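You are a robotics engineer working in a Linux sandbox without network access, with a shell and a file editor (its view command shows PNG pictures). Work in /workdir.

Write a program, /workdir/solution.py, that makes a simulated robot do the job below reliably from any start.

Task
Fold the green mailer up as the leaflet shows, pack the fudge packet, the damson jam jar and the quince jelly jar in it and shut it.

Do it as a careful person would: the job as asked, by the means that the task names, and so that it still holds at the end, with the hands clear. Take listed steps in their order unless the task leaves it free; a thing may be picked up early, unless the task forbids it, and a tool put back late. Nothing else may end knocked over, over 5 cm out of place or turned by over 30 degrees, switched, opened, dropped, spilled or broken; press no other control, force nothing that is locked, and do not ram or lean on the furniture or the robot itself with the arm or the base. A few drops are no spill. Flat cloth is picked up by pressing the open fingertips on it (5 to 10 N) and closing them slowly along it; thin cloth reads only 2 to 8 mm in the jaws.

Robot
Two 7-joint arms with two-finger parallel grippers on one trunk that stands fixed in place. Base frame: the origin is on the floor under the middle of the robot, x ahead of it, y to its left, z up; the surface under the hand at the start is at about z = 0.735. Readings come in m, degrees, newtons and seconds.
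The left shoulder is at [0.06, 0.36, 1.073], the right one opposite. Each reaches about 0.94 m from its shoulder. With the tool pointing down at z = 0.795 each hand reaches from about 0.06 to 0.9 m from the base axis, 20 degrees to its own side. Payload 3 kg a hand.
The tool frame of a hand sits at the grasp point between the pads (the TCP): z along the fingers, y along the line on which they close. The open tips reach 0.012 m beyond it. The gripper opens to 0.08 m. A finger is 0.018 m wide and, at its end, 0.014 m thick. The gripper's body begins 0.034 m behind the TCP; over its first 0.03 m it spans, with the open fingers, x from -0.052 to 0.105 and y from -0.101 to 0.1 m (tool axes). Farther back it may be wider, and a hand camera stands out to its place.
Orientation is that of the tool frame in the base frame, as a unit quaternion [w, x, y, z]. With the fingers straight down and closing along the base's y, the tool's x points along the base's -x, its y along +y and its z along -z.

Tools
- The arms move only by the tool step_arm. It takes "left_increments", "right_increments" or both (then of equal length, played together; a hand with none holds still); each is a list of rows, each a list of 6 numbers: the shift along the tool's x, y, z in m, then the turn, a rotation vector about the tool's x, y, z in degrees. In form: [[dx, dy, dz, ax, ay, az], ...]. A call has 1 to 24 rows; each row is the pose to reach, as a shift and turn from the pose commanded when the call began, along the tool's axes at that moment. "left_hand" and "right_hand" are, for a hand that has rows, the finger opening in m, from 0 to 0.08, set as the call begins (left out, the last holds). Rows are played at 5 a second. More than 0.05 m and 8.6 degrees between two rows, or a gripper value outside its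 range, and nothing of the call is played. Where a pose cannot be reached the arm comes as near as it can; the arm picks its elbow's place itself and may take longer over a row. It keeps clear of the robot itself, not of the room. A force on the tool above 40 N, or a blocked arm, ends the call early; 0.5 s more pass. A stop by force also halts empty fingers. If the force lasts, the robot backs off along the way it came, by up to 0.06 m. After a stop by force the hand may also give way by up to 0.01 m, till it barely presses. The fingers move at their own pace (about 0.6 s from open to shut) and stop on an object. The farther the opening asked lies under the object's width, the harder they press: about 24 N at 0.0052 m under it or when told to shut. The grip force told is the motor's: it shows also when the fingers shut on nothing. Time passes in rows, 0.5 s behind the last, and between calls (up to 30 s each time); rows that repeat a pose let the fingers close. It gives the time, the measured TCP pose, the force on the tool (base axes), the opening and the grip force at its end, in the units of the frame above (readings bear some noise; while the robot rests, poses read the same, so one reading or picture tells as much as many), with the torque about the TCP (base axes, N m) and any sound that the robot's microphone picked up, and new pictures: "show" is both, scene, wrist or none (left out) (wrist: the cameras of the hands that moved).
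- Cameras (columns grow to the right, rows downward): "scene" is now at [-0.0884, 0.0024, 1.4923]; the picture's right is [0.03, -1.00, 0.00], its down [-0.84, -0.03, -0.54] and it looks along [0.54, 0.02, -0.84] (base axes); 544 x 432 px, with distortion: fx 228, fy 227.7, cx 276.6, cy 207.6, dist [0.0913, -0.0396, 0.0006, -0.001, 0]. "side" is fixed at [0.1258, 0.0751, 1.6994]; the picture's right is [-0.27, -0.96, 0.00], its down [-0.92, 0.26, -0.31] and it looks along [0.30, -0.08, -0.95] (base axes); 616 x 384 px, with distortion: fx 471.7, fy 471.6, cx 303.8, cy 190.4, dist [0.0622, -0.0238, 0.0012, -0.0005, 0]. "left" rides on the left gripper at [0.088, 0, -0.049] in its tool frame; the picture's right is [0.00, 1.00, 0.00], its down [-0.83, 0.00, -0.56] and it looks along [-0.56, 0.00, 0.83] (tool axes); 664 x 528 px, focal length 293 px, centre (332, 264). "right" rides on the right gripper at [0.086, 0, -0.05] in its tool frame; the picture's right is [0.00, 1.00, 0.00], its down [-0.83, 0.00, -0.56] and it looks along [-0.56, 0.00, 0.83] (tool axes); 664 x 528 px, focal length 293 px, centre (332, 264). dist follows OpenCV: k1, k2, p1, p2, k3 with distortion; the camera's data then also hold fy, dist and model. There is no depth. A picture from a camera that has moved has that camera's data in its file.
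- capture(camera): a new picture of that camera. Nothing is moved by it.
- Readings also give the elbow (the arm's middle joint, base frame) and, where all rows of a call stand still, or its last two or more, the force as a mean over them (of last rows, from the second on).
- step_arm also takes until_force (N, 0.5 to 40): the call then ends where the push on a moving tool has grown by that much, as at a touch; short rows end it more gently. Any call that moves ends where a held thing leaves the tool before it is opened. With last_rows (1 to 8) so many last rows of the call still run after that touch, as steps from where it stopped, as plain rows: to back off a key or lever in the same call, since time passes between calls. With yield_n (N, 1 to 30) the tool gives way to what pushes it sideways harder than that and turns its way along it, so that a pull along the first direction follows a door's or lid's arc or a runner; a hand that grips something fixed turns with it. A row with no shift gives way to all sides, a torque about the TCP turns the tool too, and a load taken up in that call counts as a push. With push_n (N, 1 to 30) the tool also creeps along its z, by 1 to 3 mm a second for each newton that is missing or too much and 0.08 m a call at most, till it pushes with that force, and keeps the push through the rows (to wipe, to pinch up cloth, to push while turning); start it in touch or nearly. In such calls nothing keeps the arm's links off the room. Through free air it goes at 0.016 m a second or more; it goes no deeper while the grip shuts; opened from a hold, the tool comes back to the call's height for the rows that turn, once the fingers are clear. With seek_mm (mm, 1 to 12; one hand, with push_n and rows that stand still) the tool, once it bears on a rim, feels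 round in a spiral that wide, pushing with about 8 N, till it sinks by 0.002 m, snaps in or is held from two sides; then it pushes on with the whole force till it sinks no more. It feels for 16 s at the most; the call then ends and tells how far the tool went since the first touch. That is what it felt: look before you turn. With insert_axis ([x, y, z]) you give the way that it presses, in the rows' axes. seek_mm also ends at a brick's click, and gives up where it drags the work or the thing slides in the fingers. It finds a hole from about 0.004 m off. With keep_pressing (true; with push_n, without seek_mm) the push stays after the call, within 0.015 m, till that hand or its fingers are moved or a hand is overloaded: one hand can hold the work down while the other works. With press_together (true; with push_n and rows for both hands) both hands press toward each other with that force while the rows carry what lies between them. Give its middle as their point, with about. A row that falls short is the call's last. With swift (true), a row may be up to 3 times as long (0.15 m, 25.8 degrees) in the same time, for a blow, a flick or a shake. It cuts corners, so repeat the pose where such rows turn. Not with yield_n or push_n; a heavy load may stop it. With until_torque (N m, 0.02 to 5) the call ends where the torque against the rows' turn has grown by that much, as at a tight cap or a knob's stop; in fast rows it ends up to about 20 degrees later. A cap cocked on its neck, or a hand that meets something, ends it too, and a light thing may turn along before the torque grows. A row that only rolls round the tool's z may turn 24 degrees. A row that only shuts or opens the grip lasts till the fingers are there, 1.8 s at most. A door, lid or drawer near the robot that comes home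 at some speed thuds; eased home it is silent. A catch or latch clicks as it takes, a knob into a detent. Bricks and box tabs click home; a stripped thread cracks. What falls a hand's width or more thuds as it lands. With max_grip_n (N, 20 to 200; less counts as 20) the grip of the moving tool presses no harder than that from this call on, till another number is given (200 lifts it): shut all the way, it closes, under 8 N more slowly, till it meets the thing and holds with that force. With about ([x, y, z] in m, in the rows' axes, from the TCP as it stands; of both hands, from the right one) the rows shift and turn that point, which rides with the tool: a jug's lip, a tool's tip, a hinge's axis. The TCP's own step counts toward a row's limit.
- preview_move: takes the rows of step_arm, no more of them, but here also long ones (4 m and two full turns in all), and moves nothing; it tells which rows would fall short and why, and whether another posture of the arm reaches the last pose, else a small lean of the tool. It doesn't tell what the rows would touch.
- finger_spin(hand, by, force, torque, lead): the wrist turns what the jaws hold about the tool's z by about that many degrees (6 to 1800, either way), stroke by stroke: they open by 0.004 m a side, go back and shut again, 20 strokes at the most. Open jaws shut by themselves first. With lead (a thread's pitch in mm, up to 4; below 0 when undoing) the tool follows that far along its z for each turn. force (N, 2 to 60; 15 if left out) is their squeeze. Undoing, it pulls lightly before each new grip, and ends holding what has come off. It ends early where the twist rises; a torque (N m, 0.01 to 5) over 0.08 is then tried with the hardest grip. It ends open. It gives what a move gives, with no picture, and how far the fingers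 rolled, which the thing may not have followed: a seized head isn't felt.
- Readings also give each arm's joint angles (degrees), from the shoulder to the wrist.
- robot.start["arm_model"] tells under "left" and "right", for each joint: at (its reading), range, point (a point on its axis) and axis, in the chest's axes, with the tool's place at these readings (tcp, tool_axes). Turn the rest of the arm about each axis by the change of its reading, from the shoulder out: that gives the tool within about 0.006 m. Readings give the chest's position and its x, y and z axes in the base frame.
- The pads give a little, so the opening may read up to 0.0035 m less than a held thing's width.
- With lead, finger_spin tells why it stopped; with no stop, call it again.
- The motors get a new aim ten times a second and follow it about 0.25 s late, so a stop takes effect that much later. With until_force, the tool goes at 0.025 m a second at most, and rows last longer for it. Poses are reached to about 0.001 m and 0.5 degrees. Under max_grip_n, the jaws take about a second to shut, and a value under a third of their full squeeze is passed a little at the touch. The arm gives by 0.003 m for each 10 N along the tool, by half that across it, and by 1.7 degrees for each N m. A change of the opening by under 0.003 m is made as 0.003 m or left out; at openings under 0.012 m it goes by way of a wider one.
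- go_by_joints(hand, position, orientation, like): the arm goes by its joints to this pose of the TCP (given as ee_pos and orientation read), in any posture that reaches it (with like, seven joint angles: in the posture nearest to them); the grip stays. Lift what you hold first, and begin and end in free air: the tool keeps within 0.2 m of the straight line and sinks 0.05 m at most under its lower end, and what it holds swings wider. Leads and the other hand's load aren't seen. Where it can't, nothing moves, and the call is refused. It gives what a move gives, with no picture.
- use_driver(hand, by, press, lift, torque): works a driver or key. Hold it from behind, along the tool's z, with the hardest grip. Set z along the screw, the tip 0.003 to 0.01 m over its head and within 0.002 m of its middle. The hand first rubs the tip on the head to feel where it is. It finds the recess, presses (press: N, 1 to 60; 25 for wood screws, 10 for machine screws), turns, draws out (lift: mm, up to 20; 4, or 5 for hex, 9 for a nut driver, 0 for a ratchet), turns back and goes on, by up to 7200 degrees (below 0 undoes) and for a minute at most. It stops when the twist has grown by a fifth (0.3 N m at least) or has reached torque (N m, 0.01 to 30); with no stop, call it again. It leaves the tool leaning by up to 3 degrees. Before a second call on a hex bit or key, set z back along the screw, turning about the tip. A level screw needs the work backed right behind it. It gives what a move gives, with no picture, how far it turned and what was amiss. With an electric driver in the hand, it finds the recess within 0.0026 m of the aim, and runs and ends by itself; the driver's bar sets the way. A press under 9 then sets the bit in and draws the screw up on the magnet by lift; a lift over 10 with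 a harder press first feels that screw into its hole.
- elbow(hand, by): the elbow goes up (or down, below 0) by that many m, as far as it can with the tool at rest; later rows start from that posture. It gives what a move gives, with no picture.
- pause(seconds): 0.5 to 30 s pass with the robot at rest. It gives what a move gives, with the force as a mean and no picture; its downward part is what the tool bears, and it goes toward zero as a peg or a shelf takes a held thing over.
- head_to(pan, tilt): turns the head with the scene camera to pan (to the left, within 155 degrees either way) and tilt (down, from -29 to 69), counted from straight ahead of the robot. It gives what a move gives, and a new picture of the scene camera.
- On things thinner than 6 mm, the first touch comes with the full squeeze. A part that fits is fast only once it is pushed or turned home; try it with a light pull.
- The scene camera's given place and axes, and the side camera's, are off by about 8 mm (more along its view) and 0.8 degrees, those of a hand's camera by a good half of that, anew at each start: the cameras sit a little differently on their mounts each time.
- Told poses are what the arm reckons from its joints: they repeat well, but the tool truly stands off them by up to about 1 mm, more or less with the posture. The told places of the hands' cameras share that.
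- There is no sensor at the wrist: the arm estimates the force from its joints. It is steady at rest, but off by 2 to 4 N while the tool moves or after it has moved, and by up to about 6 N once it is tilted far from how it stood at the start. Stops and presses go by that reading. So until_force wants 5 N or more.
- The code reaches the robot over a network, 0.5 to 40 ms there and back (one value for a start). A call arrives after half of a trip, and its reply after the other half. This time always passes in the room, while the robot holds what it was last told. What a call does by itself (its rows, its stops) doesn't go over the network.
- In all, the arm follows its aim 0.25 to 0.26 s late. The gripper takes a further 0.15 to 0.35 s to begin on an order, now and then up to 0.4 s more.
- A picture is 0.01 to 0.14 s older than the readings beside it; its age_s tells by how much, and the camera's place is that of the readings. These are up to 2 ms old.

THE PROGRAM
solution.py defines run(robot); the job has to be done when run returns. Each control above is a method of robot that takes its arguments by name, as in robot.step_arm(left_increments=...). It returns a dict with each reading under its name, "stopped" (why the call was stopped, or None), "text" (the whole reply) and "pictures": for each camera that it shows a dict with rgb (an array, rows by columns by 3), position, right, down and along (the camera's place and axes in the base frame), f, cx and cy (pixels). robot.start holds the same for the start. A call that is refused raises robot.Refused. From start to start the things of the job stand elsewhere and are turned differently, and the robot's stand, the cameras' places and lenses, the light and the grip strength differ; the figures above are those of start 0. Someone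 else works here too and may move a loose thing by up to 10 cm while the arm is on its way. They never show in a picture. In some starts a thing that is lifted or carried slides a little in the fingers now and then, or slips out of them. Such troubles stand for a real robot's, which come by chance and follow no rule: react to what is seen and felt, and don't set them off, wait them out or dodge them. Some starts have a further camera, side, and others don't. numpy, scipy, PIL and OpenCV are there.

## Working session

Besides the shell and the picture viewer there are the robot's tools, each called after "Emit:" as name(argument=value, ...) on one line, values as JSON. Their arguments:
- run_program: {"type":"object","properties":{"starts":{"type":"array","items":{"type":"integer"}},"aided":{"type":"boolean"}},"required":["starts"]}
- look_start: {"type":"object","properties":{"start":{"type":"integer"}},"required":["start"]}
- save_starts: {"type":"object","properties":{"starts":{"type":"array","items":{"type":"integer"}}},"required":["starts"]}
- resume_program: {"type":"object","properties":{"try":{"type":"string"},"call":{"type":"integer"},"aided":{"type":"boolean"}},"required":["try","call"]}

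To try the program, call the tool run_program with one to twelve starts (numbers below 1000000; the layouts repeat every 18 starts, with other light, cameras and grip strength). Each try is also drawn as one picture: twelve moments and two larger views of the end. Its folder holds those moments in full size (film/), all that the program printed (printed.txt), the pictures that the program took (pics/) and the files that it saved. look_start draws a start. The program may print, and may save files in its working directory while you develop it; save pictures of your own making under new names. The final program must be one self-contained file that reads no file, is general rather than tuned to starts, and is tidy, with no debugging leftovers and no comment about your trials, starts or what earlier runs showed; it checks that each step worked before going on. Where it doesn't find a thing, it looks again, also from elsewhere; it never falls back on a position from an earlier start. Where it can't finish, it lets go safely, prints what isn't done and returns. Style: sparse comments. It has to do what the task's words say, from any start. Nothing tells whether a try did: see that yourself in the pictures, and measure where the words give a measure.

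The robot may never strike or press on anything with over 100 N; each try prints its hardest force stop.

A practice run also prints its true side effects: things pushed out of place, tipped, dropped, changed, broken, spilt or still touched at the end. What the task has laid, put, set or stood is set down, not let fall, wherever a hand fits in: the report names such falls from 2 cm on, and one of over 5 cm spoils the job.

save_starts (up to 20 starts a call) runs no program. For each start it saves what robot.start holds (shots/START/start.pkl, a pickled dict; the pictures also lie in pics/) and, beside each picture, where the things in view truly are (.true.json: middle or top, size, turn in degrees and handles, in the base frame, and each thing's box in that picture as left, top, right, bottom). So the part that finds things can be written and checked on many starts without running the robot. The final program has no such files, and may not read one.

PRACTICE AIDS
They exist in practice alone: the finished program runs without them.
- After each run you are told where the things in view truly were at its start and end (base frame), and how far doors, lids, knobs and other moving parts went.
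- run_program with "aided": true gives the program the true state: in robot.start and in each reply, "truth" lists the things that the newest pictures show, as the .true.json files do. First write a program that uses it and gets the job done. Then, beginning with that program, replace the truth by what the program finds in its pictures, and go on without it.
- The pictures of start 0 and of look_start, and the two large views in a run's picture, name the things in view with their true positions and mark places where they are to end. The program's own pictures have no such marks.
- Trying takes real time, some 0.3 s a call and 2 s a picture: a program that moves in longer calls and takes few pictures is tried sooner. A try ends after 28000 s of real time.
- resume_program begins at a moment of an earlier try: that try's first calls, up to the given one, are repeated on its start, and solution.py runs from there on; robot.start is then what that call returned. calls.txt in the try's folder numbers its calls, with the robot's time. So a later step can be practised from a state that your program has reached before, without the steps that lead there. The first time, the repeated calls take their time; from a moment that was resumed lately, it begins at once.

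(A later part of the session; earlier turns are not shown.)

View /workdir/start0/pics/000_scene.png

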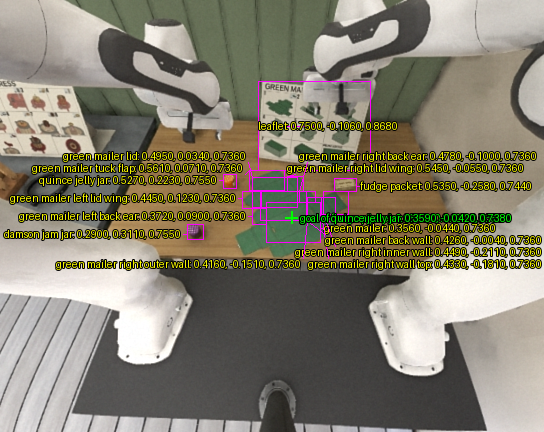

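```bash
cd /workdir/p; cat a_base.py
```

```text
import re

import numpy as np
import cv2
from scipy.ndimage import map_coordinates
from scipy.spatial.transform import Rotation

TABLE, MIDDLE, TIP = 735.0, 10.0, 12.3
DOWN = np.diag([-1.0, 1.0, -1.0])
HANDS = ('left', 'right')
CAMERAS = (*HANDS, 'scene')
SIGN = {'left': 1, 'right': -1}
# Corners of the gripper's body, plug and camera in the tool frame.
BULK = np.array([(x, s * y, z) for s in (-1, 1) for x, y, z in (
    (-20, 100, -34), (20, 100, -34), (-32, 100, -92), (32, 100, -92), (-52, 17, -40), (72, 16, -36), (108, 16, -36))])


class Trouble(Exception):
    """A step did not come out as planned."""


def vec(*a):
    return np.array(a, float)


def cs(a):
    return np.cos(np.radians(a))


def sn(a):
    return np.sin(np.radians(a))


def wrap(a, period=360):
    return (a + period / 2) % period - period / 2


def turn(axis, a):
    x, y, z = axis
    k = np.array([[0, -z, y], [z, 0, -x], [-y, x, 0.0]])
    return np.eye(3) + sn(a) * k + (1 - cs(a)) * k @ k


def rx(a):
    return turn((1, 0, 0), a)


def ry(a):
    return turn((0, 1, 0), a)


def rz(a):
    return turn((0, 0, 1), a)


def hand(camera, toward=0, lean=0):
    """Fingers down, camera at one azimuth, the wrist leaning toward another."""
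    return turn((-sn(toward), cs(toward), 0), lean) @ rz(camera - 180) @ DOWN


def at(R, point, x=0, y=0):
    """The pose that puts the point x, y of the fingertips' end face there."""
    return np.asarray(point, float) - R @ vec(x, y, TIP), R


def shifted(pose, *d):
    return pose[0] + vec(*d), pose[1]


# The mailer's own frame, in mm: x along the base, y toward the lid.
HINGES = {'front': ('base', (0, -49), (-1, 0)), 'back': ('base', (0, 49), (1, 0)),
          'lid': ('back', (0, 112), (1, 0)), 'flap': ('lid', (0, 206.6), (1, 0))}
for _end, _s in (('L', -1), ('R', 1)):
    for _name, _parent, _x in (('fear', 'front', 87.4), ('bear', 'back', 87.4), ('out', 'base', 90.8),
                               ('top', 'out' + _end, 153.8), ('in', 'top' + _end, 160.6), ('wing', 'lid', 79.6)):
        HINGES[_name + _end] = (_parent, (_s * _x, 0), (0, -_s))


def panel(name, folds):
    if name == 'base':
        return np.eye(3), vec(0, 0, 1.5)
    parent, point, axis = HINGES[name]
    R, t = panel(parent, folds)
    Q, point = turn((*axis, 0), folds.get(name, 0)), vec(*point, 0)
    return R @ Q, t + R @ (point - Q @ point)


def on(name, folds, x, y, z=0):
    """Where a point of the flat blank is once the card is folded."""
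    R, t = panel(name, folds)
    return R @ vec(x, y, z) + t


def against(R, name, folds, x, y, face=-1, gap=0):
    """The pose in which the shut fingertips touch a panel's outer (-1) or inner face."""
    normal = panel(name, folds)[0][:, 2] * face
    off = 1.5 + gap + 9 * abs(normal @ R[:, 0]) + 14 * abs(normal @ R[:, 1])
    return at(R, on(name, folds, x, y) + normal * off)


class Rig:
    """The two arms, moved in mm in a frame that lies on the table."""

    def __init__(self, robot):
        self.robot, self.now = robot, robot.start
        self.origin, self.axes = vec(0, 0, 735), np.eye(3)
        self.goal = {h: self.measured(h) for h in HANDS}
        self.heard, self.clicks, self.load = '', 0, None
        self.mounts = {camera: np.zeros(6) for camera in CAMERAS}
        self.box, *self.items = things()
        self.folds = {}
        self.site, self.turning, self.wall = vec(470, 60), None, -np.inf
        self.arms = {h: {k: np.array(v, float) for k, v in self.now['arm_model'][h].items()} for h in HANDS}
        self.chest = 1000 * vec(*self.now['chest position']), np.array(self.now['chest axes']).T

    def call(self, name, **kw):
        reply = getattr(self.robot, name)(**kw)
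        if 'left_ee_pos' in reply:
            self.now = reply
        self.clicks += 'click' in reply.get('text', '')
        return reply

    def frame(self, x=0, y=0, yaw=0):
        self.origin, self.axes = vec(x, y, self.origin[2]), rz(yaw)

    def measured(self, h):
        w, x, y, z = self.now[h + '_orientation']
        return 1000 * vec(*self.now[h + '_ee_pos']), Rotation.from_quat([x, y, z, w]).as_matrix()

    def local(self, pose):
        return self.axes.T @ (pose[0] - self.origin), self.axes.T @ pose[1]

    def world(self, pose):
        return self.origin + self.axes @ pose[0], self.axes @ pose[1]

    def pose(self, h):
        return self.local(self.measured(h))

    def aim(self, h):
        return self.local(self.goal[h])

    def force(self, h):
        return self.axes.T @ vec(*self.now[h + '_wrist_force'])

    def opening(self, h):
        return 1000 * self.now[h + '_opening']

    def rows(self, paths, step, swing):
        """Cuts paths with equally many poses into rows that are played together."""
        rows, last = {h: [] for h in paths}, dict(self.goal)
        for poses in zip(*paths.values()):
            ends = {h: self.world(p) for h, p in zip(paths, poses)}
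            spin = {h: Rotation.from_matrix(last[h][1].T @ R).as_rotvec() for h, (_, R) in ends.items()}
            n = max(max(np.linalg.norm(ends[h][0] - last[h][0]) / step, np.degrees(np.linalg.norm(spin[h])) / swing)
                    for h in ends)
            n = max(1, int(np.ceil(n - 1e-6)))
            for h, (p, _) in ends.items():
                p0, R0 = last[h]
                rows[h] += [(p0 + (p - p0) * i / n, R0 @ Rotation.from_rotvec(spin[h] * i / n).as_matrix())
                            for i in range(1, n + 1)]
            last.update(ends)
        return rows

    def move(self, paths, step=40, swing=8, jaws=None, strict=True, **kw):
        """Follows the paths. Unless strict, a stop or a pose out of reach only ends the move."""
        rows, jaws = self.rows(paths, step, swing), jaws or {}
        self.heard = ''
        if min((BULK @ R[2]).min() + p[2] for h in rows for p, R in rows[h]) < self.origin[2] - 1:
            raise Trouble('the hand would meet the table')
        args = {h + '_hand': jaws[h] / 1000 for h in jaws if jaws[h] is not None}
        jolts = 0
        for _ in range(40):
            for h in paths:
                p0, R0 = self.goal[h]
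                args[h + '_increments'] = [
                    [*map(float, R0.T @ (p - p0) / 1000), *map(float, Rotation.from_matrix(R0.T @ R).as_rotvec(degrees=True))]
                    for p, R in rows[h][:24]]
            reply = self.call('step_arm', **args, **kw)
            self.heard += reply['text']
            stop, short = reply['stopped'], 'as far as the arm can' in reply['text']
            if not stop and not short:
                self.goal.update({h: rows[h][:24][-1] for h in paths})
                rows, args = {h: rows[h][24:] for h in paths}, {}
                if not any(rows.values()):
                    return True
                continue
            trace(self, reply)  #D
            wanted, self.goal = self.goal, {h: self.measured(h) for h in HANDS}
            # A stop also relaxes the idle hand, which has to bear down again.
            for h in set(HANDS) - set(paths):
                if np.linalg.norm(wanted[h][0] - self.goal[h][0]) > 1.5:
                    self.go(h, self.local(wanted[h]), step=3)
            if not strict:
                return False
            # Card that gives way between the jaws is taken for a lost load, and one jolt may be card that caught.
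            jolts += 'left the tool' not in (stop or '')
            if short or jolts > 1:
                raise Trouble('a pose is out of reach' if short else 'the arm met something')
            done = int(re.search(r'row (\d+)', stop + reply['text']).group(1)) - 1
            rows = self.rows({h: [*map(self.local, rows[h][done:])] for h in paths}, step, swing)
        raise Trouble('the arm keeps being stopped')

    def go(self, h, *poses, step=40, swing=8, jaws=None, **kw):
        return self.move({h: poses}, step, swing, {h: jaws}, **kw)

    def by(self, h, *d, **kw):
        return self.go(h, shifted(self.aim(h), *d), **kw)

    def grip(self, h, jaws, rows=4, **kw):
        return self.go(h, *[self.aim(h)] * rows, jaws=jaws, **kw)

    def probe(self, h, step, most, force=4):
        """Goes on in steps until the hand bears on something; the first step has to be free."""
        way = vec(*step) / np.linalg.norm(step)
        self.by(h, *step)
        free = self.force(h)
        for _ in range(most):
            self.by(h, *step)
            if (free - self.force(h)) @ way > force:
                return self.pose(h)[0]
        raise Trouble('nothing was felt where it should be')

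    def chain(self, h, q):
        """The joints' places and axes, and the tool's pose, at these joint angles."""
        model = self.arms[h]
        R, t, points, spins = self.chest[1], self.chest[0], [], []
        for point, axis, a in zip(1000 * model['point'], model['axis'], q - model['at']):
            points.append(R @ point + t)
            spins.append(R @ axis / np.linalg.norm(axis))
            Q = turn(spins[-1], a)
            R, t = Q @ R, Q @ (t - points[-1]) + points[-1]
        return np.array(points), np.array(spins), R @ (1000 * model['tcp']) + t, R @ model['tool_axes'].T

    def room(self, h, q):
        """How far the elbow and the forearm stay from the wall at the table's right end."""
        p, spin, _, _ = self.chain(h, q)
        bulges = p[3] + 55 * spin[3], p[3] - 55 * spin[3], p[5] - 80 * spin[5], p[5] - 80 * spin[5] - 150 * spin[4], p[5]
        return min(b[1] for b in bulges) - 55 - self.wall

    def solve(self, h, pose, q):
        low, high = self.arms[h]['range'].T
        for _ in range(40):
            points, spins, tcp, R = self.chain(h, q)
            miss = np.r_[pose[0] - tcp, 300 * Rotation.from_matrix(pose[1] @ R.T).as_rotvec()]
            if np.linalg.norm(miss) < 1:
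                cramp = np.maximum(0, 40 - np.minimum(q - low, high - q)).sum()
                return abs(q[4]) + 3 * cramp + 5 * max(0, 10 - q[5]), [*map(float, q)]
            J = np.vstack([np.cross(spins, tcp - points).T, 300 * spins.T])
            J[:, 2] = 0
            d = np.degrees(J.T @ np.linalg.solve(J @ J.T + 100 * np.eye(6), miss))
            q = np.clip(q + d * min(1, 20 / np.abs(d).max()), low + 3, high - 3)
        return np.inf, []

    def posture(self, h, pose, swivel=0):
        """How cramped a pose in the base frame is, and its joint angles with the elbow up and clear of the wall."""
        found = [(np.inf, [])]
        for other in swivel, 25 - swivel, -30, -60:
            cost, q = min(self.solve(h, pose, vec(0, 25, other, 130, q5, 40, q7)) for q5, q7 in (
                (0, -30), (70, -130), (-70, 60), (70, 20), (-70, -100), (130, -140), (-130, -20)))
            if q:
                lack = max(0, 20 - self.room(h, q))
                found.append((cost + abs(other - swivel) + 20 * lack, q))
                if not lack:
                    break
        return min(found)

    def jump(self, h, pose, swivel=0):
        """A long way through free air, gone by the joints so that the elbow does not wander."""
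        p, R = self.world(pose)
        x, y, z, w = map(float, Rotation.from_matrix(R).as_quat())
        like = self.posture(h, (p, R), swivel)[1]
        if not like:
            print('  NO POSTURE', h, p.round())  #D
            return self.go(h, pose)
        try:
            reply = self.call('go_by_joints', hand=h, position=[*map(float, p / 1000)], orientation=[w, x, y, z], like=like)
        except self.robot.Refused:
            print('  REFUSED jump', h, p.round())  #D
            return self.go(h, pose)
        self.goal[h] = self.measured(h)
        if np.abs(vec(*like) - self.now[h + '_joint angles']).max() > 30: print('  POSTURE', np.round(like)); say(self, '', h)  #D
        if reply['stopped']:
            trace(self, reply)  #D
            raise Trouble('the arm met something')

    def rise(self, h, height, step=40):
        p, R = self.aim(h)
        if p[2] < height - 1:
            self.go(h, (vec(*p[:2], height), R), step=step)

    def travel(self, h, pose, height, jaws=None, swivel=0):
        """Up to that height, across, and down to the pose."""
        self.rise(h, height)
        self.jump(h, (vec(*pose[0][:2], max(height, pose[0][2])), pose[1]), swivel)
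        self.go(h, (vec(*pose[0][:2], min(max(height, pose[0][2]), pose[0][2] + 35)), pose[1]), jaws=jaws)
        self.go(h, pose, step=12)
```

```bash
cd /workdir/p; cat v_eye.py w_look.py
```

```text
def ramp(a, low, high):
    return np.clip((a - low) / (high - low), 0, 1)


class Picture:
    """A camera's picture, with its colours taken relative to the wooden table."""

    def __init__(self, data, mount):
        self.eye, self.mount = 1000 * vec(*data['position']), mount
        self.axes = np.array([data['right'], data['down'], data['along']], float)
        self.focal, self.centre = vec(data['f'], data.get('fy', data['f'])), vec(data['cx'], data['cy'])
        self.barrel = data.get('dist', (0, 0))[:2]
        r, g, b = cv2.split(np.log(cv2.GaussianBlur(np.float32(data['rgb']), (0, 0), .8) + 4))
        wood = (r - g > .03) & (r - g < .36) & (g - b > .15)
        green, blue, light = (c - (np.median(c[wood]) if wood.any() else 0) for c in (g - r, b - g, g))
        card = ramp(green, .05, .55)
        other = 1 - ramp(green, .3, .42)
        self.maps = {'card': card * ramp(blue, .6, .4),
                     'green': ramp(green, .42, .56) * ramp(blue, .6, .4),
                     'wood': ramp(abs(green), .16, .08) * ramp(blue, .22, .12),
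                     'damson': ramp(blue, .3, .6) * ramp(green, .2, .1),
                     'quince': ramp(green, -.1, -.24) * ramp(blue, .3, .15),
                     'fudge': ramp(green + blue, .03, .23) * ramp(blue, .34, .24) * ramp(light, .05, .25) * other,
                     'jar': ramp(np.hypot(green / .32, blue / .4), .15, .9) * other,
                     'packet': ramp(green + blue, .02, .24) * other}
        for name in 'damson', 'quince', 'fudge', 'jar', 'packet':
            self.maps[name] = cv2.morphologyEx(self.maps[name], cv2.MORPH_CLOSE, np.ones((3, 3)))

    def project(self, points):
        """Pixels and depths of points in the base frame."""
        tilt = Rotation.from_rotvec(self.mount[3:], degrees=True).as_matrix()
        p = ((points - self.eye) @ self.axes.T - self.mount[:3]) @ tilt
        xy = p[..., :2] / np.maximum(p[..., 2:], 1)
        r = np.minimum((xy ** 2).sum(-1, keepdims=True), 2.5)
        return self.centre + self.focal * xy * (1 + r * (self.barrel[0] + r * self.barrel[1])), p[..., 2]

    def read(self, name, pixels):
        return sample(self.maps[name], pixels)


def sample(image, pixels):
    return map_coordinates(image, np.moveaxis(pixels[..., ::-1], -1, 0), order=1)


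def oblong(x0, x1, y0, y1):
    return (x0, y0), (x1, y0), (x1, y1), (x0, y1)


def prism(outline, low, high):
    return np.array([(x, y, z) for z in (low, high) for x, y in outline], float)


EAR = (87.4, 51), (132.5, 51), (132.5, 94), (105, 110), (87.4, 110)
OUTLINES = {'base': oblong(-90.8, 90.8, -49, 49), 'front': oblong(-87.4, 87.4, -112, -49),
            'back': oblong(-87.4, 87.4, 49, 112), 'lid': oblong(-79.6, 79.6, 112, 206.6),
            'flap': [(s * x, y) for s in (-1, 1) for x, y in ((74.5, 206.6), (74.5, 245), (69, 258), (56, 263))]}
for _end, _s in (('L', -1), ('R', 1)):
    for _name, _outline in (
            ('fear', [(x, -y) for x, y in EAR]), ('bear', EAR), ('out', oblong(90.8, 153.8, -50, 50)),
            ('top', oblong(153.8, 160.6, -49, 49)), ('in', ((160.6, -45), (221.9, -42.5), (221.9, 42.5), (160.6, 45))),
            ('wing', ((79.6, 115), (96, 117), (112, 126), (126, 141), (133, 157), (133, 181), (79.6, 199)))):
        OUTLINES[_name + _end] = [(_s * x, y) for x, y in _outline]


class Thing(dict):
    """A place, a heading and fold angles, with the convex solids that they arrange."""

    def __init__(self, name, colour, edge, solid=None, period=360):
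        super().__init__(dict.fromkeys(('x', 'y', 'z', 'yaw', *HINGES), 0.0), z=TABLE)
        self.name, self.colour, self.edge, self.solid, self.period = name, colour, edge, solid, period
        self.width = 0 if solid is None else np.ptp(solid[:, 1])
        self.loose = dict(x=20, y=20, yaw=20) if period > 10 else dict(x=20, y=20)

    def place(self):
        return vec(self['x'], self['y'], self['z'])

    def parts(self):
        if self.solid is not None:
            return [self.solid]
        return [prism(OUTLINES[k], -1.5, 1.5) @ R.T + t for k in OUTLINES for R, t in [panel(k, self)]]

    def solids(self):
        return [p @ rz(self['yaw']).T + self.place() for p in self.parts()]

    def spots(self):
        """Points that should show the thing's colour and, round an item, points that should not."""
        inside = np.vstack([(p[len(p) // 2:] - p[len(p) // 2:].mean(0)) * k + p[len(p) // 2:].mean(0)
                            for p in self.parts() for k in ((.7,) if self.solid is None else (.2, .5, .8))])
        if self.solid is None:
            return inside, np.full(len(inside), 1 / len(inside))
        around = prism(circle(62, 12), 0, 0)[:12]
        return np.vstack([inside, around]), np.r_[np.full(len(inside), 1 / len(inside)), np.full(12, -1 / 12)]


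def circle(radius, n):
    return [(radius * cs(a), radius * sn(a)) for a in np.arange(n) * 360 / n]


def search(pictures, thing, xs, ys, yaws):
    """Puts the thing where its colour is on a grid of places, and tells how well that agrees (1 at best)."""
    spots, weights = thing.spots()
    grid = np.stack(np.meshgrid(xs, ys, thing['z']), -1).reshape(-1, 1, 3)
    best = -1
    for yaw in yaws:
        points = grid + spots @ rz(yaw).T
        seen, known = 0, .3
        for picture in pictures:
            pixels = picture.project(points)[0]
            own = picture.read(thing.colour, pixels)
            seen, known = seen + own, known + np.maximum(own, picture.read('wood', pixels))
        score = seen / np.maximum(known, 1) @ weights
        if score.max() > best:
            best = score.max()
            thing['x'], thing['y'], _ = grid[score.argmax(), 0]
            thing['yaw'] = yaw
    return best


def outline(picture, thing):
    """Points on the expected silhouette, as blends of the solids' corners, and their outward normals."""
    solids = thing.solids()
    pixels, depth = picture.project(np.vstack(solids))
    mask, blends, normals, first = np.zeros(picture.maps['wood'].shape, np.uint8), [], [], 0
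    for solid in solids:
        own, first = np.arange(first, first + len(solid)), first + len(solid)
        if depth[own].min() < 25:
            continue
        n = len(solid) // 2
        face = own[n:] if (picture.eye - solid[0]) @ (solid[n] - solid[0]) > 0 else own[:n]
        # Cut edges of card and shaded sides of the packet look like wood, so only the face turned to the camera counts.
        if thing.solid is None:
            own = face
        hull = own[cv2.convexHull(np.float32(pixels[own]), returnPoints=False)[:, 0]]
        cv2.fillConvexPoly(mask, np.int32(pixels[hull] * 8), 1, shift=3)
        for i, j in zip(hull, np.roll(hull, -1)):
            if thing.period > 1 and not (i in face and j in face):
                continue
            along = pixels[j] - pixels[i]
            n = min(int(np.hypot(*along) / 5 + .6), 60)
            blends += [(i, j, (k + .5) / n) for k in range(n)]
            normals += [vec(along[1], -along[0]) / (np.hypot(*along) + 1e-9)] * n
    blends, normals = np.reshape(blends, (-1, 3)), np.reshape(normals, (-1, 2))
    mix = np.zeros((len(blends), first))
    for ends, share in (blends[:, 0], 1 - blends[:, 2]), (blends[:, 1], blends[:, 2]):
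        mix[np.arange(len(mix)), ends.astype(int)] = share
    free = sample(np.float32(1 - mask), picture.project(mix @ np.vstack(solids))[0] + 2.5 * normals) > .9
    return mix[free], normals[free]


def edges(picture, thing, reach):
    """Where the thing really ends against the table, within that many mm of each point of its outline."""
    solids = thing.solids()
    mix, normals = outline(picture, thing)
    pixels, depth = picture.project(mix @ np.vstack(solids))
    scale = picture.focal[0] / np.maximum(depth, 25)
    limit = np.clip(reach * scale, 2.5, 60)
    steps = np.arange(-int(limit.max(initial=3)) - 3, limit.max(initial=3) + 6)
    rays = pixels[:, None] + steps[:, None] * normals[:, None]
    own, wood = picture.read(thing.edge, rays), picture.read('wood', rays)
    a, b = own[:, 2:-4], own[:, 3:-3]
    offset = steps[2:-4] + (a - .5) / np.maximum(a - b, 1e-3)
    clean = (own[:, :-6] + own[:, 1:-5] > 1.2) & (wood[:, 5:-1] + wood[:, 6:] > 1.2)
    far = np.where((a >= .5) & (b < .5) & clean, abs(offset), np.inf)
    offset, found = offset[np.arange(len(far)), far.argmin(1)], far.min(1) < limit
    margin = np.maximum(3, 4 * scale)[:, None] * normals
    wrong = ~found & (np.maximum(picture.read('wood', pixels - margin), picture.read(thing.colour, pixels + margin)) > .7)
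    return (picture, mix[found], normals[found], (pixels * normals).sum(1)[found] + offset[found],
            np.maximum(.7, .6 * scale[found]), wrong.sum())


def fit(pictures, thing, loose, mounts=(), reaches=(24, 18, 12, 8, 5, 3, 3)):
    """Fits the loose numbers, given with their spreads, to the silhouettes; tells what share of these agrees."""
    free = [(thing, k, thing[k], spread) for k, spread in loose.items()]
    free += [(m, k, 0, spread) for m in mounts for k, spread in enumerate((6, 6, 6, .6, .6, .6))]
    spreads = vec(*[f[3] for f in free])
    for reach in reaches:
        found = [edges(p, thing, reach) for p in pictures]

        def misses():
            corners = np.vstack(thing.solids())
            return np.concatenate([((p.project(mix @ corners)[0] * normals).sum(1) - goal) / noise
                                   for p, mix, normals, goal, noise, _ in found])

        miss, slopes = misses(), []
        for owner, k, _, _ in free:
            owner[k] += .01
            slopes.append((misses() - miss) / .01)
            owner[k] -= .01
        J, step = np.array(slopes).T, np.zeros(len(free))
        drift = vec(*[owner[k] - prior for owner, k, prior, _ in free])
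        for _ in range(5):
            weight = .2 / (1 + ((miss + J @ step) / (reach / 3)) ** 2)
            step = -np.linalg.solve(J.T * weight @ J + np.diag(spreads ** -2), J.T * weight @ miss + drift / spreads ** 2)
        for (owner, k, _, _), d in zip(free, step):
            owner[k] += d
    good = (abs(miss + J @ step) < 2.5).sum()
    return good / (len(miss) + sum(f[5] for f in found) + 8)


def things():
    jar = prism(circle(21.6, 16), 0, 40)
    return (Thing('green mailer', 'green', 'card'), Thing('fudge packet', 'fudge', 'packet', prism(oblong(-39, 39, -21, 21), 0, 19), 180),
            Thing('damson jam jar', 'damson', 'jar', jar, 1), Thing('quince jelly jar', 'quince', 'jar', jar, 1))


def snap(rig, *cameras):
    return [Picture(rig.call('capture', camera=c)['pictures'][c], rig.mounts[c]) for c in cameras or CAMERAS]


def rest(rig, *hands, height=150):
    """Beside the work, with the hand's camera looking at it."""
    for h in hands:
        s = SIGN[h]
        rig.rise(h, height)
        rig.jump(h, rig.local(at(hand(-90 * s, 90 * s, 65), (*rig.site + (0, 240 * s), TABLE + 200))), 25)


def hunt(pictures, thing, loose, near=None):
    """Searches the table, or that many mm round the last place, and fits the best places of several headings."""
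    step, period = (15, 360) if thing.solid is None else (7, thing.period)
    xs, ys = np.arange(200, 850, step), np.arange(-600, 620, step)
    if near:
        xs, ys = (thing[k] + np.arange(-near, near + 1, step) for k in 'xy')
    last, rough, fitted = dict(thing), [], [(0, dict(thing))]
    for first in range(0, period, 40):
        rough.append((search(pictures, thing, xs, ys, np.arange(first, min(first + 40, period), 8)), dict(thing)))
    for score, place in rough:
        if score > max(.3, *(r[0] - .1 for r in rough)):
            thing.update(place)
            fitted.append((fit(pictures, thing, loose), dict(thing)))
    quality, place = max(fitted, key=lambda f: f[0])
    thing.update(place if quality > .15 else last)
    return quality


def follow(pictures, thing, loose, enough):
    """Fits a thing where it was last; if that does not agree well enough, it is searched for nearby."""
    last = dict(thing)
    quality = fit(pictures, thing, loose)
    if quality < enough:
        thing.update(last)
        quality = hunt(pictures, thing, loose, 140)
    return quality


def find(rig, item):
    """Looks for an item from the resting places, and then from nearer by."""
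    rest(rig, *HANDS)
    pictures = snap(rig)
    for h, x in (None, 0), ('left', 380), ('right', 380), ('left', 560), ('right', 560):
        if h:
            rig.jump(h, rig.local((vec(x, 360 * SIGN[h], TABLE + 280), DOWN)))
            pictures += snap(rig, h, 'scene')
            rest(rig, h)
        if hunt(pictures, item, item.loose) > .3:
            return
    raise Trouble(f'the {item.name} was not found')


def see(rig, *cameras, **folds):
    """Measures the mailer and works in its frame from then on. Folds are expected near the angles last given."""
    rig.folds.update(folds)
    box, loose = rig.box, dict(x=15, y=15, yaw=8, **{k: 10 for k, a in rig.folds.items() if a not in (0, 90)})
    box.update(dict.fromkeys(HINGES, 0), **rig.folds)
    for _ in range(3):
        last, quality = dict(box), follow(snap(rig, *cameras), box, loose, .6)
        error(rig, f'see {quality:.2f}')  #D
        if quality > .6:
            return rig.frame(box['x'], box['y'], box['yaw'])
        box.update(last)
    raise Trouble('the mailer does not look as it should')


def check(rig, **least):
    for fold, angle in least.items():
        if rig.box[fold] < angle:
            raise Trouble(f'the fold "{fold}" stands at only {rig.box[fold]:.0f} degrees')


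def bare(pictures, xy):
    """Whether some picture shows bare table at each of these places."""
    points = np.insert(np.asarray(xy, float), 2, TABLE, axis=-1)
    return np.max([p.read('wood', p.project(points)[0]) for p in pictures], axis=0) > .5


def find_wall(rig):
    ys = np.arange(-720, -500, 5)
    table = bare(snap(rig, 'scene'), np.stack(np.meshgrid(np.arange(450, 751, 50), ys), -1)).sum(1) >= 3
    rig.wall = float(min([-510, *ys[table]]))
    print('wall', rig.wall)  #D


def choose_site(rig, pictures):
    """As far out as is handy, with room before the leaflet to turn the blank."""
    grid = np.stack(np.meshgrid(np.arange(580, 740, 8), np.arange(-200, 201, 8)), -1).reshape(-1, 2) + (0, MIDDLE)
    taken = grid[~bare(pictures, grid)]
    for thing in rig.box, *rig.items:
        for solid in thing.solids():
            hull = cv2.convexHull(np.float32(solid[:, :2]))
            taken = [p for p in taken if cv2.pointPolygonTest(hull, tuple(map(float, p)), True) < -18]
    rig.turning = min([480, *(x - np.sqrt(245 ** 2 - (y - MIDDLE) ** 2) for x, y in taken)])
    rig.site = vec(np.clip(rig.turning + 60, 440, 470), MIDDLE)
    rig.turning = max(rig.turning, 395.0)
    print('site', rig.turning, rig.site)  #D


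def survey(rig):
    """Finds everything, and learns from several views of the blank how the cameras really sit."""
    rig.call('head_to', pan=0, tilt=55)
    rest(rig, *HANDS)
    find_wall(rig)
    for _ in range(3):
        pictures = snap(rig, 'scene')
        for h in HANDS:
            for x, camera in (440, 180), (520, 0):
                rig.jump(h, rig.local((vec(x, 60 + 60 * SIGN[h], TABLE + 240), hand(camera))))
                pictures += snap(rig, h)
            rest(rig, h)
            pictures += snap(rig, h)
        if hunt(pictures, rig.box, dict(x=30, y=30, yaw=20)) > .15:
            quality = fit(pictures, rig.box, dict(x=30, y=30, yaw=20), rig.mounts.values(), (30, 24, 18, 12, 8, 5, 3, 2, 2))
            error(rig, f'survey {quality:.2f}')  #D
            if quality > .8:
                break
        for mount in rig.mounts.values():
            mount[:] = 0
    else:
        raise Trouble('the blank was not found')
    for item in rig.items:
        if hunt(pictures, item, item.loose) < .3:
            find(rig, item)
    choose_site(rig, pictures)
    return pictures
```

```bash
cd /workdir/p; cat x_item.py b_flat.py
```

```text
HOVER = 105


def nip(rig, h, width):
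    """Closes the jaws in steps until they hold something soft."""
    for jaws in width + np.arange(1, -18, -3):
        rig.grip(h, jaws, 6, max_grip_n=20)
        if rig.now[h + '_grip_force'] > 6:
            return


def holds(rig, h, item):
    return abs(rig.opening(h) - item.width + 2) < 7 and rig.now[h + '_grip_force'] > 2


def grasp(rig, h, item, bearings, height):
    """The handiest bearing for an item, and the turn from it that its shape, its neighbours and the arm ask for."""
    parts = np.vstack([BULK, (0, 47, TIP), (0, -47, TIP)])

    def cost(R, a):
        p, Q = at(rz(a) @ R, item.place() + (0, 0, height))
        low = [b[:2] for b in parts @ Q.T + p if b[2] < TABLE + 48]
        room = min([45, *(np.linalg.norm(b - other.place()[:2]) for b in low for other in rig.items if other is not item)])
        return 30 * (45 - room) + abs(a) + max(rig.posture(h, (p + (0, 0, z), Q), 25)[0] for z in (0, HOVER - height))

    turns = wrap(item['yaw'] + vec(0, 180)) if item.period > 1 else (0, -45, 45, -90, 90)
    least, i, a = min((cost(R, a) + 30 * i, i, a) for i, R in enumerate(bearings) for a in turns)
    if least == np.inf:
        raise Trouble(f'the {item.name} is out of reach')
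    return bearings[i], a


def take(rig, h, item, bearings, height):
    """Picks an item up by a little. It is looked at again on the way down, as it may have been moved."""
    def pose(z):
        turned = a + wrap(item['yaw'] - a, 180) if item.period > 1 else a
        return rig.local(at(rz(turned) @ R, item.place() + (0, 0, z)))

    level = None
    for _ in range(14):
        if level is None:
            level, (R, a) = HOVER, grasp(rig, h, item, bearings, height)
            rig.travel(h, pose(level), level, 80, 25)
        was, pictures = item.place(), snap(rig, h)
        if (quality := follow(pictures, item, item.loose, .55)) < .25:
            print('unseen', level)  #D
            if level == HOVER:
                find(rig, item)
            level = None
            continue
        error(rig, f'take {level} {quality:.2f}', item)  #D
        settled, level = level < HOVER and np.linalg.norm(item.place() - was) < 8, 60
        rig.go(h, pose(level), step=25)
        if not settled:
            continue
        if rig.go(h, pose(height), step=8, until_force=9, strict=False):
            if item.period > 1:
                nip(rig, h, item.width)
            else:
                rig.grip(h, 0, 6, max_grip_n=200)
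            if holds(rig, h, item) and rig.by(h, 0, 0, 12, step=5, strict=False) and holds(rig, h, item):
                rig.load = h
                return R
        say(rig, 'missed', h)  #D
        rig.grip(h, 80, max_grip_n=200)
        level = None
    raise Trouble(f'the {item.name} could not be picked up')


def set_down(rig, h, item, pose):
    """Lowers a held item until it stands, and lets go."""
    rig.go(h, pose, step=5, until_force=9, strict=False)
    held = holds(rig, h, item)
    rig.grip(h, item.width + 5, max_grip_n=200)
    rig.load = None
    return held


def park(rig, item, pictures):
    """Stands an item aside, out of the way of the blank and the hands."""
    h = HANDS[int(item['y'] < rig.box['y'])]
    others = [other.place()[:2] for other in rig.items if other is not item]
    near, out, height = (560, 330, 5) if item.period > 1 else (380, 470, 12)
    ring = np.array(circle(55, 12))
    spots = [vec(x, MIDDLE + SIGN[h] * y) for x in range(near, 641, 20) for y in (out, out + 30, out + 60)]
    spots = [p for p in spots if all(np.linalg.norm(p - o) > 105 for o in others)
             and (bare(pictures, p + ring) | (np.linalg.norm(p + ring - item.place()[:2], axis=1) < 60)).all()]
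    if not spots:
        raise Trouble(f'there is no room to stand the {item.name} aside')
    spot = min(spots, key=lambda p: np.linalg.norm(p - item.place()[:2]) + abs(p[0] - 460) + 2 * abs(p[1]))
    for _ in range(4):
        R = take(rig, h, item, (hand(180, 0, 18), hand(180, 0, 33)), height)
        way = np.linspace(item.place()[:2], spot, 20)
        lift = 47 if min(np.linalg.norm(way - o, axis=1).min() for o in others) < 85 else 12
        rig.by(h, 0, 0, lift - 12, step=12, strict=False)
        if rig.go(h, at(R, (*spot, height + lift)), at(R, (*spot, height + 10)), step=16, swing=6, strict=False) \
                and set_down(rig, h, item, at(R, (*spot, height))):
            item.update(x=spot[0], y=spot[1], yaw=0)
            rig.grip(h, 70, 2)
            return rest(rig, h)
        say(rig, 'lost', h)  #D
        item['x'], item['y'] = rig.pose(h)[0][:2]
        if holds(rig, h, item):
            set_down(rig, h, item, at(rig.pose(h)[1], (item['x'], item['y'], height)))
        rig.grip(h, 80, max_grip_n=200)
    raise Trouble(f'the {item.name} could not be stood aside')


def clear_table(rig):
    pictures = survey(rig)
    for item in sorted(rig.items, key=lambda item: -abs(item['y'])):
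        if item.period > 1 or item['y'] < MIDDLE + 450:
            park(rig, item, pictures)


def fingertip(s, point, line):
    """One corner of a finger on that point. Near the robot the wrist leans away from it, or it would be stretched straight."""
    return at(rz(line) @ ry(np.interp(point[0], (440, 580), (16, 1))) @ hand(180, 90 * s, 8), point, -9, 21 * s)


def slide_blank(rig):
    """Two fingertips slide the flat blank to the middle and turn it, stroke by stroke, until its lid points left."""
    hub, end = vec(0, 40, 0), vec(rig.turning, MIDDLE, 0)
    for _ in range(12):
        see(rig)
        start, left = rig.box.place() + rig.axes @ hub - (0, 0, TABLE), wrap(-rig.box['yaw'])
        if abs(left) < 5 and np.linalg.norm(end - start) < 15:
            return
        a = left / max(1, np.ceil(abs(left) / 62))
        rig.frame()

        def poses(point, t, z):
            line = a * (t - .5)
            return {h: fingertip(SIGN[h], point + rz(line) @ vec(0, 115 * SIGN[h], z), line) for h in HANDS}

        def play(*marks, **kw):
            return rig.move({h: [poses(*m)[h] for m in marks] for h in HANDS}, **kw)

        for h in sorted(HANDS, key=lambda h: -SIGN[h] * (start[1] - MIDDLE)):
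            rig.jump(h, poses(start, 0, 120)[h])
        play((start, 0, 12), jaws=dict.fromkeys(HANDS, 14))
        play((start, 0, -.5), step=3)
        if play(*[(end, t, -.5) for t in np.linspace(0, 1, 2 + int(abs(a) / 4))], step=10, strict=False):
            rig.box.update(zip(('x', 'y', 'yaw'), (*(end - rz(a - left) @ hub)[:2], a - left)))
        rig.move({h: [shifted(rig.aim(h), 0, 0, z) for z in (12, 120)] for h in HANDS})
        rest(rig, *HANDS)
    raise Trouble('the blank did not slide into place')


def pinch(rig, h):
    rig.grip(h, 0, 5)
    if not 1.5 < rig.opening(h) < 9:
        raise Trouble('the jaws missed the card')


def hold_down(rig, h, point, toward, force=18, jaws=45):
    """Presses two fingertips on flat card, with the wrist leaning out of the way."""
    R = hand(toward + 180, toward, 45)
    rig.travel(h, at(R, (*point, 15), -9), 150, jaws)
    rig.go(h, at(R, (*point, 3 - force / 2.4), -9), step=3)


def pad(lean, y, z):
    """The pose that puts the lower edge of the outer open finger's pad there."""
    return at(hand(180, -90, lean), (40, y, z), y=-40)


def lift_edge(rig):
    """A pad bears on the front edge and carries it up. The crease keeps a little of that, so the next stroke bites lower."""
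    rig.travel('right', pad(3, -124, 7), 100, 80)
    floor = rig.probe('right', (0, 0, -2.5), 5)[2] - pad(3, 0, 0)[0][2]
    rig.go('right', pad(3, -121, floor))
    crease = rig.probe('right', (0, 2.5, 0), 7)[1] - pad(3, 0, 0)[0][1] + 160.3

    def arc(a, more=0):
        r = 161 - np.interp(a, (0, 30), (3, 5)) - more
        return pad(3, crease - r * cs(a), floor + r * sn(a))

    rig.go('right', arc(0), step=2)
    rig.go('right', *map(arc, np.r_[1:8, 8:31:2]), step=8)
    rig.go('right', *[arc(a, -8) for a in np.linspace(30, 2, 5)], arc(0, -8), step=15)
    rig.go('right', arc(0), step=2)
    rig.go('right', *[arc(a, 1) for a in np.r_[1:8, 8:49:2]], shifted(arc(48), 0, -30, 6), step=8)


def wall_pose(base, wall, height=47, x=40, camera=180):
    """The pose that holds the front wall at one slope while the base is rolled up to another."""
    p = vec(x, 49 - 98 * cs(base) - height * cs(wall), 1.5 + 98 * sn(base) + height * sn(wall))
    return p, rx(90 - wall) @ hand(camera)


def scoop_wall(rig):
    """The same finger goes under the raised edge, carries it up, and the jaws shut on the wall."""
    def under(a, lean):
        return pad(lean, 49 - 161 * cs(a) + 27 * sn(lean), 161 * sn(a) - 27 * cs(lean))

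    rig.travel('right', pad(40, -150, 14), 80, swivel=0)
    rig.go('right', pad(40, -102, 14), *[under(a, 42) for a in (14, 20, 26, 33)], step=8)
    look(rig,'under','right')  #D
    rig.grip('right', 0, 5)
    return 1.5 < rig.opening('right') < 9


def roll(rig, height, *slopes, **kw):
    """Carries the held front wall through these pairs of base and wall slopes."""
    path = [wall_pose(*(np.array(a) + t * np.subtract(b, a)), height)
            for a, b in zip(slopes, slopes[1:]) for t in np.linspace(0, 1, 9)[1:]]
    rig.go('right', *path, step=10, swing=5, **kw)


def crease_back(rig):
    """Rolls the base up over the lid, and returns how high up the front wall is held."""
    _, y, z = rig.pose('right')[0]
    height = np.hypot(49 - y, z - 1.5) - 98
    roll(rig, height, (47, 48), (74, 72), (44, 48))
    rig.by('left', 0, 0, 20, step=10)
    hold_down(rig, 'left', (-45, 198), 90, 15, 70)
    roll(rig, height, (44, 48), (92, 86))
    height = rig.probe('right', (0, 0, -2.5), 9, 7)[2] - 99.5
    roll(rig, height, (92, 86), (118, 100), strict=False)
    rig.call('pause', seconds=30)
    roll(rig, height, (108, 95), (70, 70))
    return height


def crease_walls(rig):
    """Creases the back and front walls, and sets the mailer down with its front away from the robot."""
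    see(rig)
    hold_down(rig, 'left', (20, 80), 90, 17, 60)
    for _ in range(4):
        lift_edge(rig)
        if scoop_wall(rig):
            break
        rig.grip('right', 80)
    else:
        raise Trouble('the front edge could not be raised')
    height = crease_back(rig)
    rig.by('left', 0, 0, 20, step=10)
    rig.by('left', 0, 70, 60)
    rest(rig, 'left')
    roll(rig, height + 4, (70, 70), (30, 85), (0, 92))
    height = rig.probe('right', (0, 0, -2.5), 9, 8)[2] - 1.5
    roll(rig, height, (0, 92), (0, 106))
    rig.call('pause', seconds=30)
    roll(rig, height, (0, 106), (0, 75))
    see(rig, 'left', 'scene', front=75, back=55)
    carry(rig, 'right', (*rig.site, 90))
    let_go(rig, 'right')
    rest(rig, 'right')
    see(rig, front=62, back=56)
    check(rig, front=45, back=40)
```

```bash
cd /workdir/p; cat c_side.py d_pack.py
```

```text
WORKER = {1: 'left', -1: 'right'}
END = {1: 'R', -1: 'L'}


def front_grip(s, slope, height=47):
    """Holds the front wall at the end away from side s."""
    return on('front', {'front': slope}, -s * (68 if s < 0 else 56), -49 - height), rx(90 - slope) @ hand(90 + 90 * s, 90 + 90 * s, 25)


def drawn_back(pose, by):
    return pose[0] - by * pose[1][:, 2], pose[1]


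def take_front(rig, s, slope):
    """Comes down leaning outward, so that the camera passes a side wall that stands."""
    h, held = WORKER[-s], max(slope, 62)
    first = np.clip(slope - 14, 62, 66)
    R, line = front_grip(s, first)[1], min(slope, max(first, slope - 10))
    rig.travel(h, (front_grip(s, line, 95)[0], R), 200, 54, 25)
    rig.go(h, (front_grip(s, line)[0], R), (front_grip(s, slope)[0], front_grip(s, held)[1]), step=10, swing=5)
    pinch(rig, h)
    rig.go(h, front_grip(s, held), step=5)


def let_go(rig, h, jaws=40):
    rig.grip(h, jaws, 3)
    up = np.cross((1, 0, 0), rig.aim(h)[1][:, 1])
    rig.by(h, *(60 * up * np.sign(up[2])), step=20)


def carry(rig, h, target):
    """Moves the held mailer to a place and heading."""
    held, yaw = rig.aim(h), np.degrees(np.arctan2(rig.axes[1, 0], rig.axes[0, 0]))
    start, path = vec(*rig.origin[:2], yaw), []
    way = vec(*target) - start
    way[2] = wrap(way[2])
    for t in np.linspace(0, 1, 13):
        rig.frame(*(start + t * way))
        path.append(rig.world(shifted(held, 0, 0, 4)))
    rig.go(h, *map(rig.local, path), held, step=20)
    rig.box.update(zip(('x', 'y', 'yaw'), target))


def sideways(s, lean=58):
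    return hand(90 + 90 * s, 90 - 90 * s, lean)


def fold_ears(rig, s):
    h, R, folds = WORKER[s], sideways(s), rig.box
    for ear, wall, y in (('bear', 'back', 1), ('fear', 'front', -1)):
        def pose(e, gap=0):
            p, _ = against(R, ear + END[s], {**folds, ear + END[s]: e}, s * 119.4, y * 70, gap=gap)
            up = vec(0, y * cs(folds[wall]), sn(folds[wall]))
            return p + up * (36 - p[2]) / up[2], R

        before = shifted(pose(0, 16), s * 40, 0, 3)
        if y > 0:
            rig.travel(h, before, 150, 0)
        else:
            rig.go(h, before)
        rig.go(h, pose(0, 16), *map(pose, range(10, 121, 10)), step=8)
        rig.by(h, s * 65, 0, 5)


def raise_side(rig, s):
    h, other, R, name = WORKER[s], WORKER[-s], sideways(s), END[s]

    def pose(a, r):
        return against(R, 'out' + name, {'out' + name: a}, s * (90.8 + r), 0)

    rig.go(h, at(R, (s * 250, 0, 45)))
    rig.by(other, 0, 0, 75, step=15)
    rig.go(h, at(R, (s * 250, 0, 27)), at(R, (s * 190, 0, 27)), step=20)
    rig.by(other, 0, 0, -75, step=10)
    rig.go(h, *[pose(a, np.interp(a, (20, 40, 55, 90), (100, 88, 66, 52))) for a in range(20, 121, 5)], step=10)
    rig.call('pause', seconds=25)
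    rig.go(h, shifted(pose(120, 52), s * 70, 0, 60), at(R, (s * 230, 0, 140)))


def prepare_sides(rig):
    """On each side the ears are creased inward and the outer wall upward, while the other hand holds the front."""
    for s in 1, -1:
        h, end = WORKER[s], END[s]
        take_front(rig, s, rig.box['front'])
        if s < 0:
            let_go(rig, h)
            rest(rig, h)
        see(rig, h, 'scene', front=max(62, rig.box['front']))
        fold_ears(rig, s)
        raise_side(rig, s)
        rest(rig, h)
        see(rig, h, 'scene', **{'fear' + end: 80, 'bear' + end: 80, 'out' + end: 62, 'top' + end: 3, 'in' + end: 3})
        check(rig, **{'out' + end: 40})


def lid_push(s, slope, back=0):
    """One open finger bears on the outside of the wing away from side s."""
    R = hand(90 + 90 * s, 90 + 90 * s, 40)
    return at(R, on('back', {'back': slope}, -s * 88, 174) - vec(0, 28, 0) - back * R[:, 2])


def raise_lid(rig, s, slope):
    h = WORKER[-s]
    rig.travel(h, shifted(lid_push(s, slope, 60), 0, 28, 0), 220, 56)
    rig.go(h, shifted(lid_push(s, slope), 0, 28, 0), step=15)
    rig.go(h, *[lid_push(s, a) for a in np.linspace(slope + 8, 94, 10)], step=6)


def astride(s, roll=0, yaw=0, pitch=0):
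    """Fingers either side of the side wall. A roll lowers the palm's inner end, a yaw swings it to the front."""
    return rz(s * yaw) @ ry(-s * roll) @ hand(-90, -90, 22 + pitch)


def hook(rig, s, z, roll=0, yaw=0):
    """The inner finger draws the inner wall over the ears and down."""
    h, R = WORKER[s], astride(s)
    rig.travel(h, at(R, (s * 240, -2, 86)), 200, 64, 25)
    way = (195, 88), (155, 106), (129, 107), (112, 101), (102, 88), (98, 73), (94, 58), (88, 50)
    rig.go(h, *[at(R, (s * a, -2, b)) for a, b in way], (vec(s * 87.4, -6.5, z + 11.4), astride(s, roll, yaw)), step=10, swing=4)


def bear(rig, h, force):
    """Sets the downward push of a hand."""
    for _ in range(12):
        miss = force - rig.force(h)[2]
        if abs(miss) < 1.5:
            return
        if not rig.by(h, 0, 0, -np.clip(miss / 3.3, -4, 2.5), step=1, strict=False) and 'limit' in rig.heard:
            return


def clamp(rig, s, limit):
    """The jaws sweep the tab over its slot, and pinch the ears between the two walls."""
    h = WORKER[s]
    for _ in range(8):
        if rig.now[h + '_grip_force'] > 15:
            if rig.opening(h) < limit:
                return
            # Rolling outward lifts a tab that drags on the base.
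            rig.go(h, (rig.aim(h)[0] + (0, 0, .4), ry(2 * s) @ rig.aim(h)[1]), strict=False)
        rig.grip(h, 0, 8, strict=False)
        st(rig,s,'shut')  #D
    raise Trouble('the inner wall jammed')


def trap_ears(rig, s):
    """Rolls the first side over. The palm holds up the front wall and the other hand the back, until the jaws pinch both ears."""
    h, other = WORKER[s], WORKER[-s]
    rig.go(other, front_grip(s, 90), step=3)
    hook(rig, s, 43, 6, 14)
    rig.probe(h, (0, 0, -2), 12, 12)
    st(rig,s,'palm')  #D
    rig.grip(other, 20)
    let_go(rig, other, 26)
    rest(rig, other)
    raise_lid(rig, s, rig.box['back'])
    st(rig,s,'lid')  #D
    clamp(rig, s, 14)
    rig.go(h, (rig.aim(h)[0] + (0, 0, 1), astride(s, 0, 10)), (rig.aim(h)[0] + (0, 0, 1), astride(s)), swing=2)
    st(rig,s,'square')  #D


def latch(rig, s):
    """While the palm presses and the jaws pinch, a roll levers the tab into its slot and a twist lets the pads slip."""
    h = WORKER[s]
    for roll in (3, 6, 9, 12, 14, 7, 0) * 3:
        bear(rig, h, 28)
        if rig.clicks:
            return
        rig.go(h, *[(rig.aim(h)[0], astride(s, roll, 0, a)) for a in (0, -6, 3, -6, 0)], swing=3, strict=False)
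        st(rig,s,f'roll{roll}')  #D
    raise Trouble('the tab did not click into its slot')


def leave_side(rig, s):
    """Presses the roll fully home with open jaws, and looks at it."""
    h = WORKER[s]
    rig.go(h, *[rig.pose(h)] * 6, jaws=24, strict=False)
    rig.go(h, (rig.pose(h)[0] + (0, 0, 1), astride(s)), swing=3, strict=False)
    bear(rig, h, 28)
    st(rig,s,'seat')  #D
    rig.grip(h, 50, strict=False)
    rig.by(h, 0, -20, 75, step=15)
    rest(rig, h)
    see(rig, front=88, back=89, lid=-.5, **{k + END[s]: 90 for k in ('fear', 'bear', 'out', 'top', 'in')})
    check(rig, front=78, back=80)


def hook_left(rig):
    rig.clicks = 0
    trap_ears(rig, -1)


def latch_left(rig):
    latch(rig, -1)
    rig.by('left', 0, 25, 0, step=5)
    rig.by('left', 60, 30, 60)
    rest(rig, 'left')
    leave_side(rig, -1)


def hook_right(rig):
    rig.clicks = 0
    take_front(rig, 1, 88)
    hook(rig, 1, 34, 4)
    st(rig,1,'hooked')  #D
    clamp(rig, 1, 11.3)


def latch_right(rig):
    latch(rig, 1)
    let_go(rig, 'right', 26)
    rest(rig, 'right')
    leave_side(rig, 1)
    rig.folds['front'] = 90


def lower_in(rig, h, item, R, height, down, end):
    """Carries a held item low to the box, lowers it where there is room, and slides it to its place."""
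    def go(x, y, z, step, **kw):
        return rig.go(h, at(R, (x, y, z)), step=step, swing=6, strict=False, **kw) and holds(rig, h, item)

    side = 230 * SIGN[h]
    if not (rig.by(h, 0, 0, 35, step=8, strict=False) and go(side, -15, height + 47, 16)):
        return False
    see(rig, HANDS[h == 'left'], 'scene')
    if not go(side, -15, height + 90, 12):
        return False
    try:
        rig.jump(h, at(R, (down[0], down[1] - 10, height + 90)), 25)
    except Trouble:
        return False
    return go(*down[:2], height + 68, 10) and go(*down, 7, until_force=12) and set_down(rig, h, item, at(R, end))


def stow(rig, item, height, lean, tilt, down, end):
    """Puts an item into the box. One that slips out on the way is looked for and fetched again."""
    R = ry(tilt) @ hand(-90, -90, lean)
    for _ in range(4):
        h = HANDS[int(item['y'] < rig.box['y'])]
        take(rig, h, item, [hand(0, 0, lean)], height)
        placed = lower_in(rig, h, item, R, height, down, end)
        x, y, _ = rig.pose(h)[0]
        say(rig,f'down {placed}',h)  #D
        if not placed:
            item['x'], item['y'] = rig.measured(h)[0][:2]
            set_down(rig, h, item, at(rig.aim(h)[1], (x, y + 4, down[2] if abs(x) < 130 else height)) if holds(rig, h, item) else rig.aim(h))
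        rig.rise(h, 90, 12)
        rig.by(h, 0, -30, 75)
        rest(rig, h)
        look(rig,'in',*CAMERAS,only='back')  #D
        if placed or (abs(x) < 75 and abs(y) < 40 and not outside(rig, item)):
            return
    raise Trouble(f'the {item.name} could not be put in')


def outside(rig, item):
    if hunt(snap(rig), item, item.loose, 250) < .3:
        return False
    x, y, _ = rig.local((item.place(), DOWN))[0]
    return abs(x) > 95 or abs(y) > 55


def pack(rig):
    fudge, *jars = rig.items
    far, near = sorted(jars, key=lambda jar: -jar['x'])
    stow(rig, fudge, 5, 20, 6, (-32, 0, 25.5), (-35, 3, 25.5))
    stow(rig, far, 29, 22, 0, (26, 17, 33.5), (0, 19, 32.5))
    stow(rig, near, 29, 22, 0, (33, -18, 33.5), (33, -16, 32.5))
```

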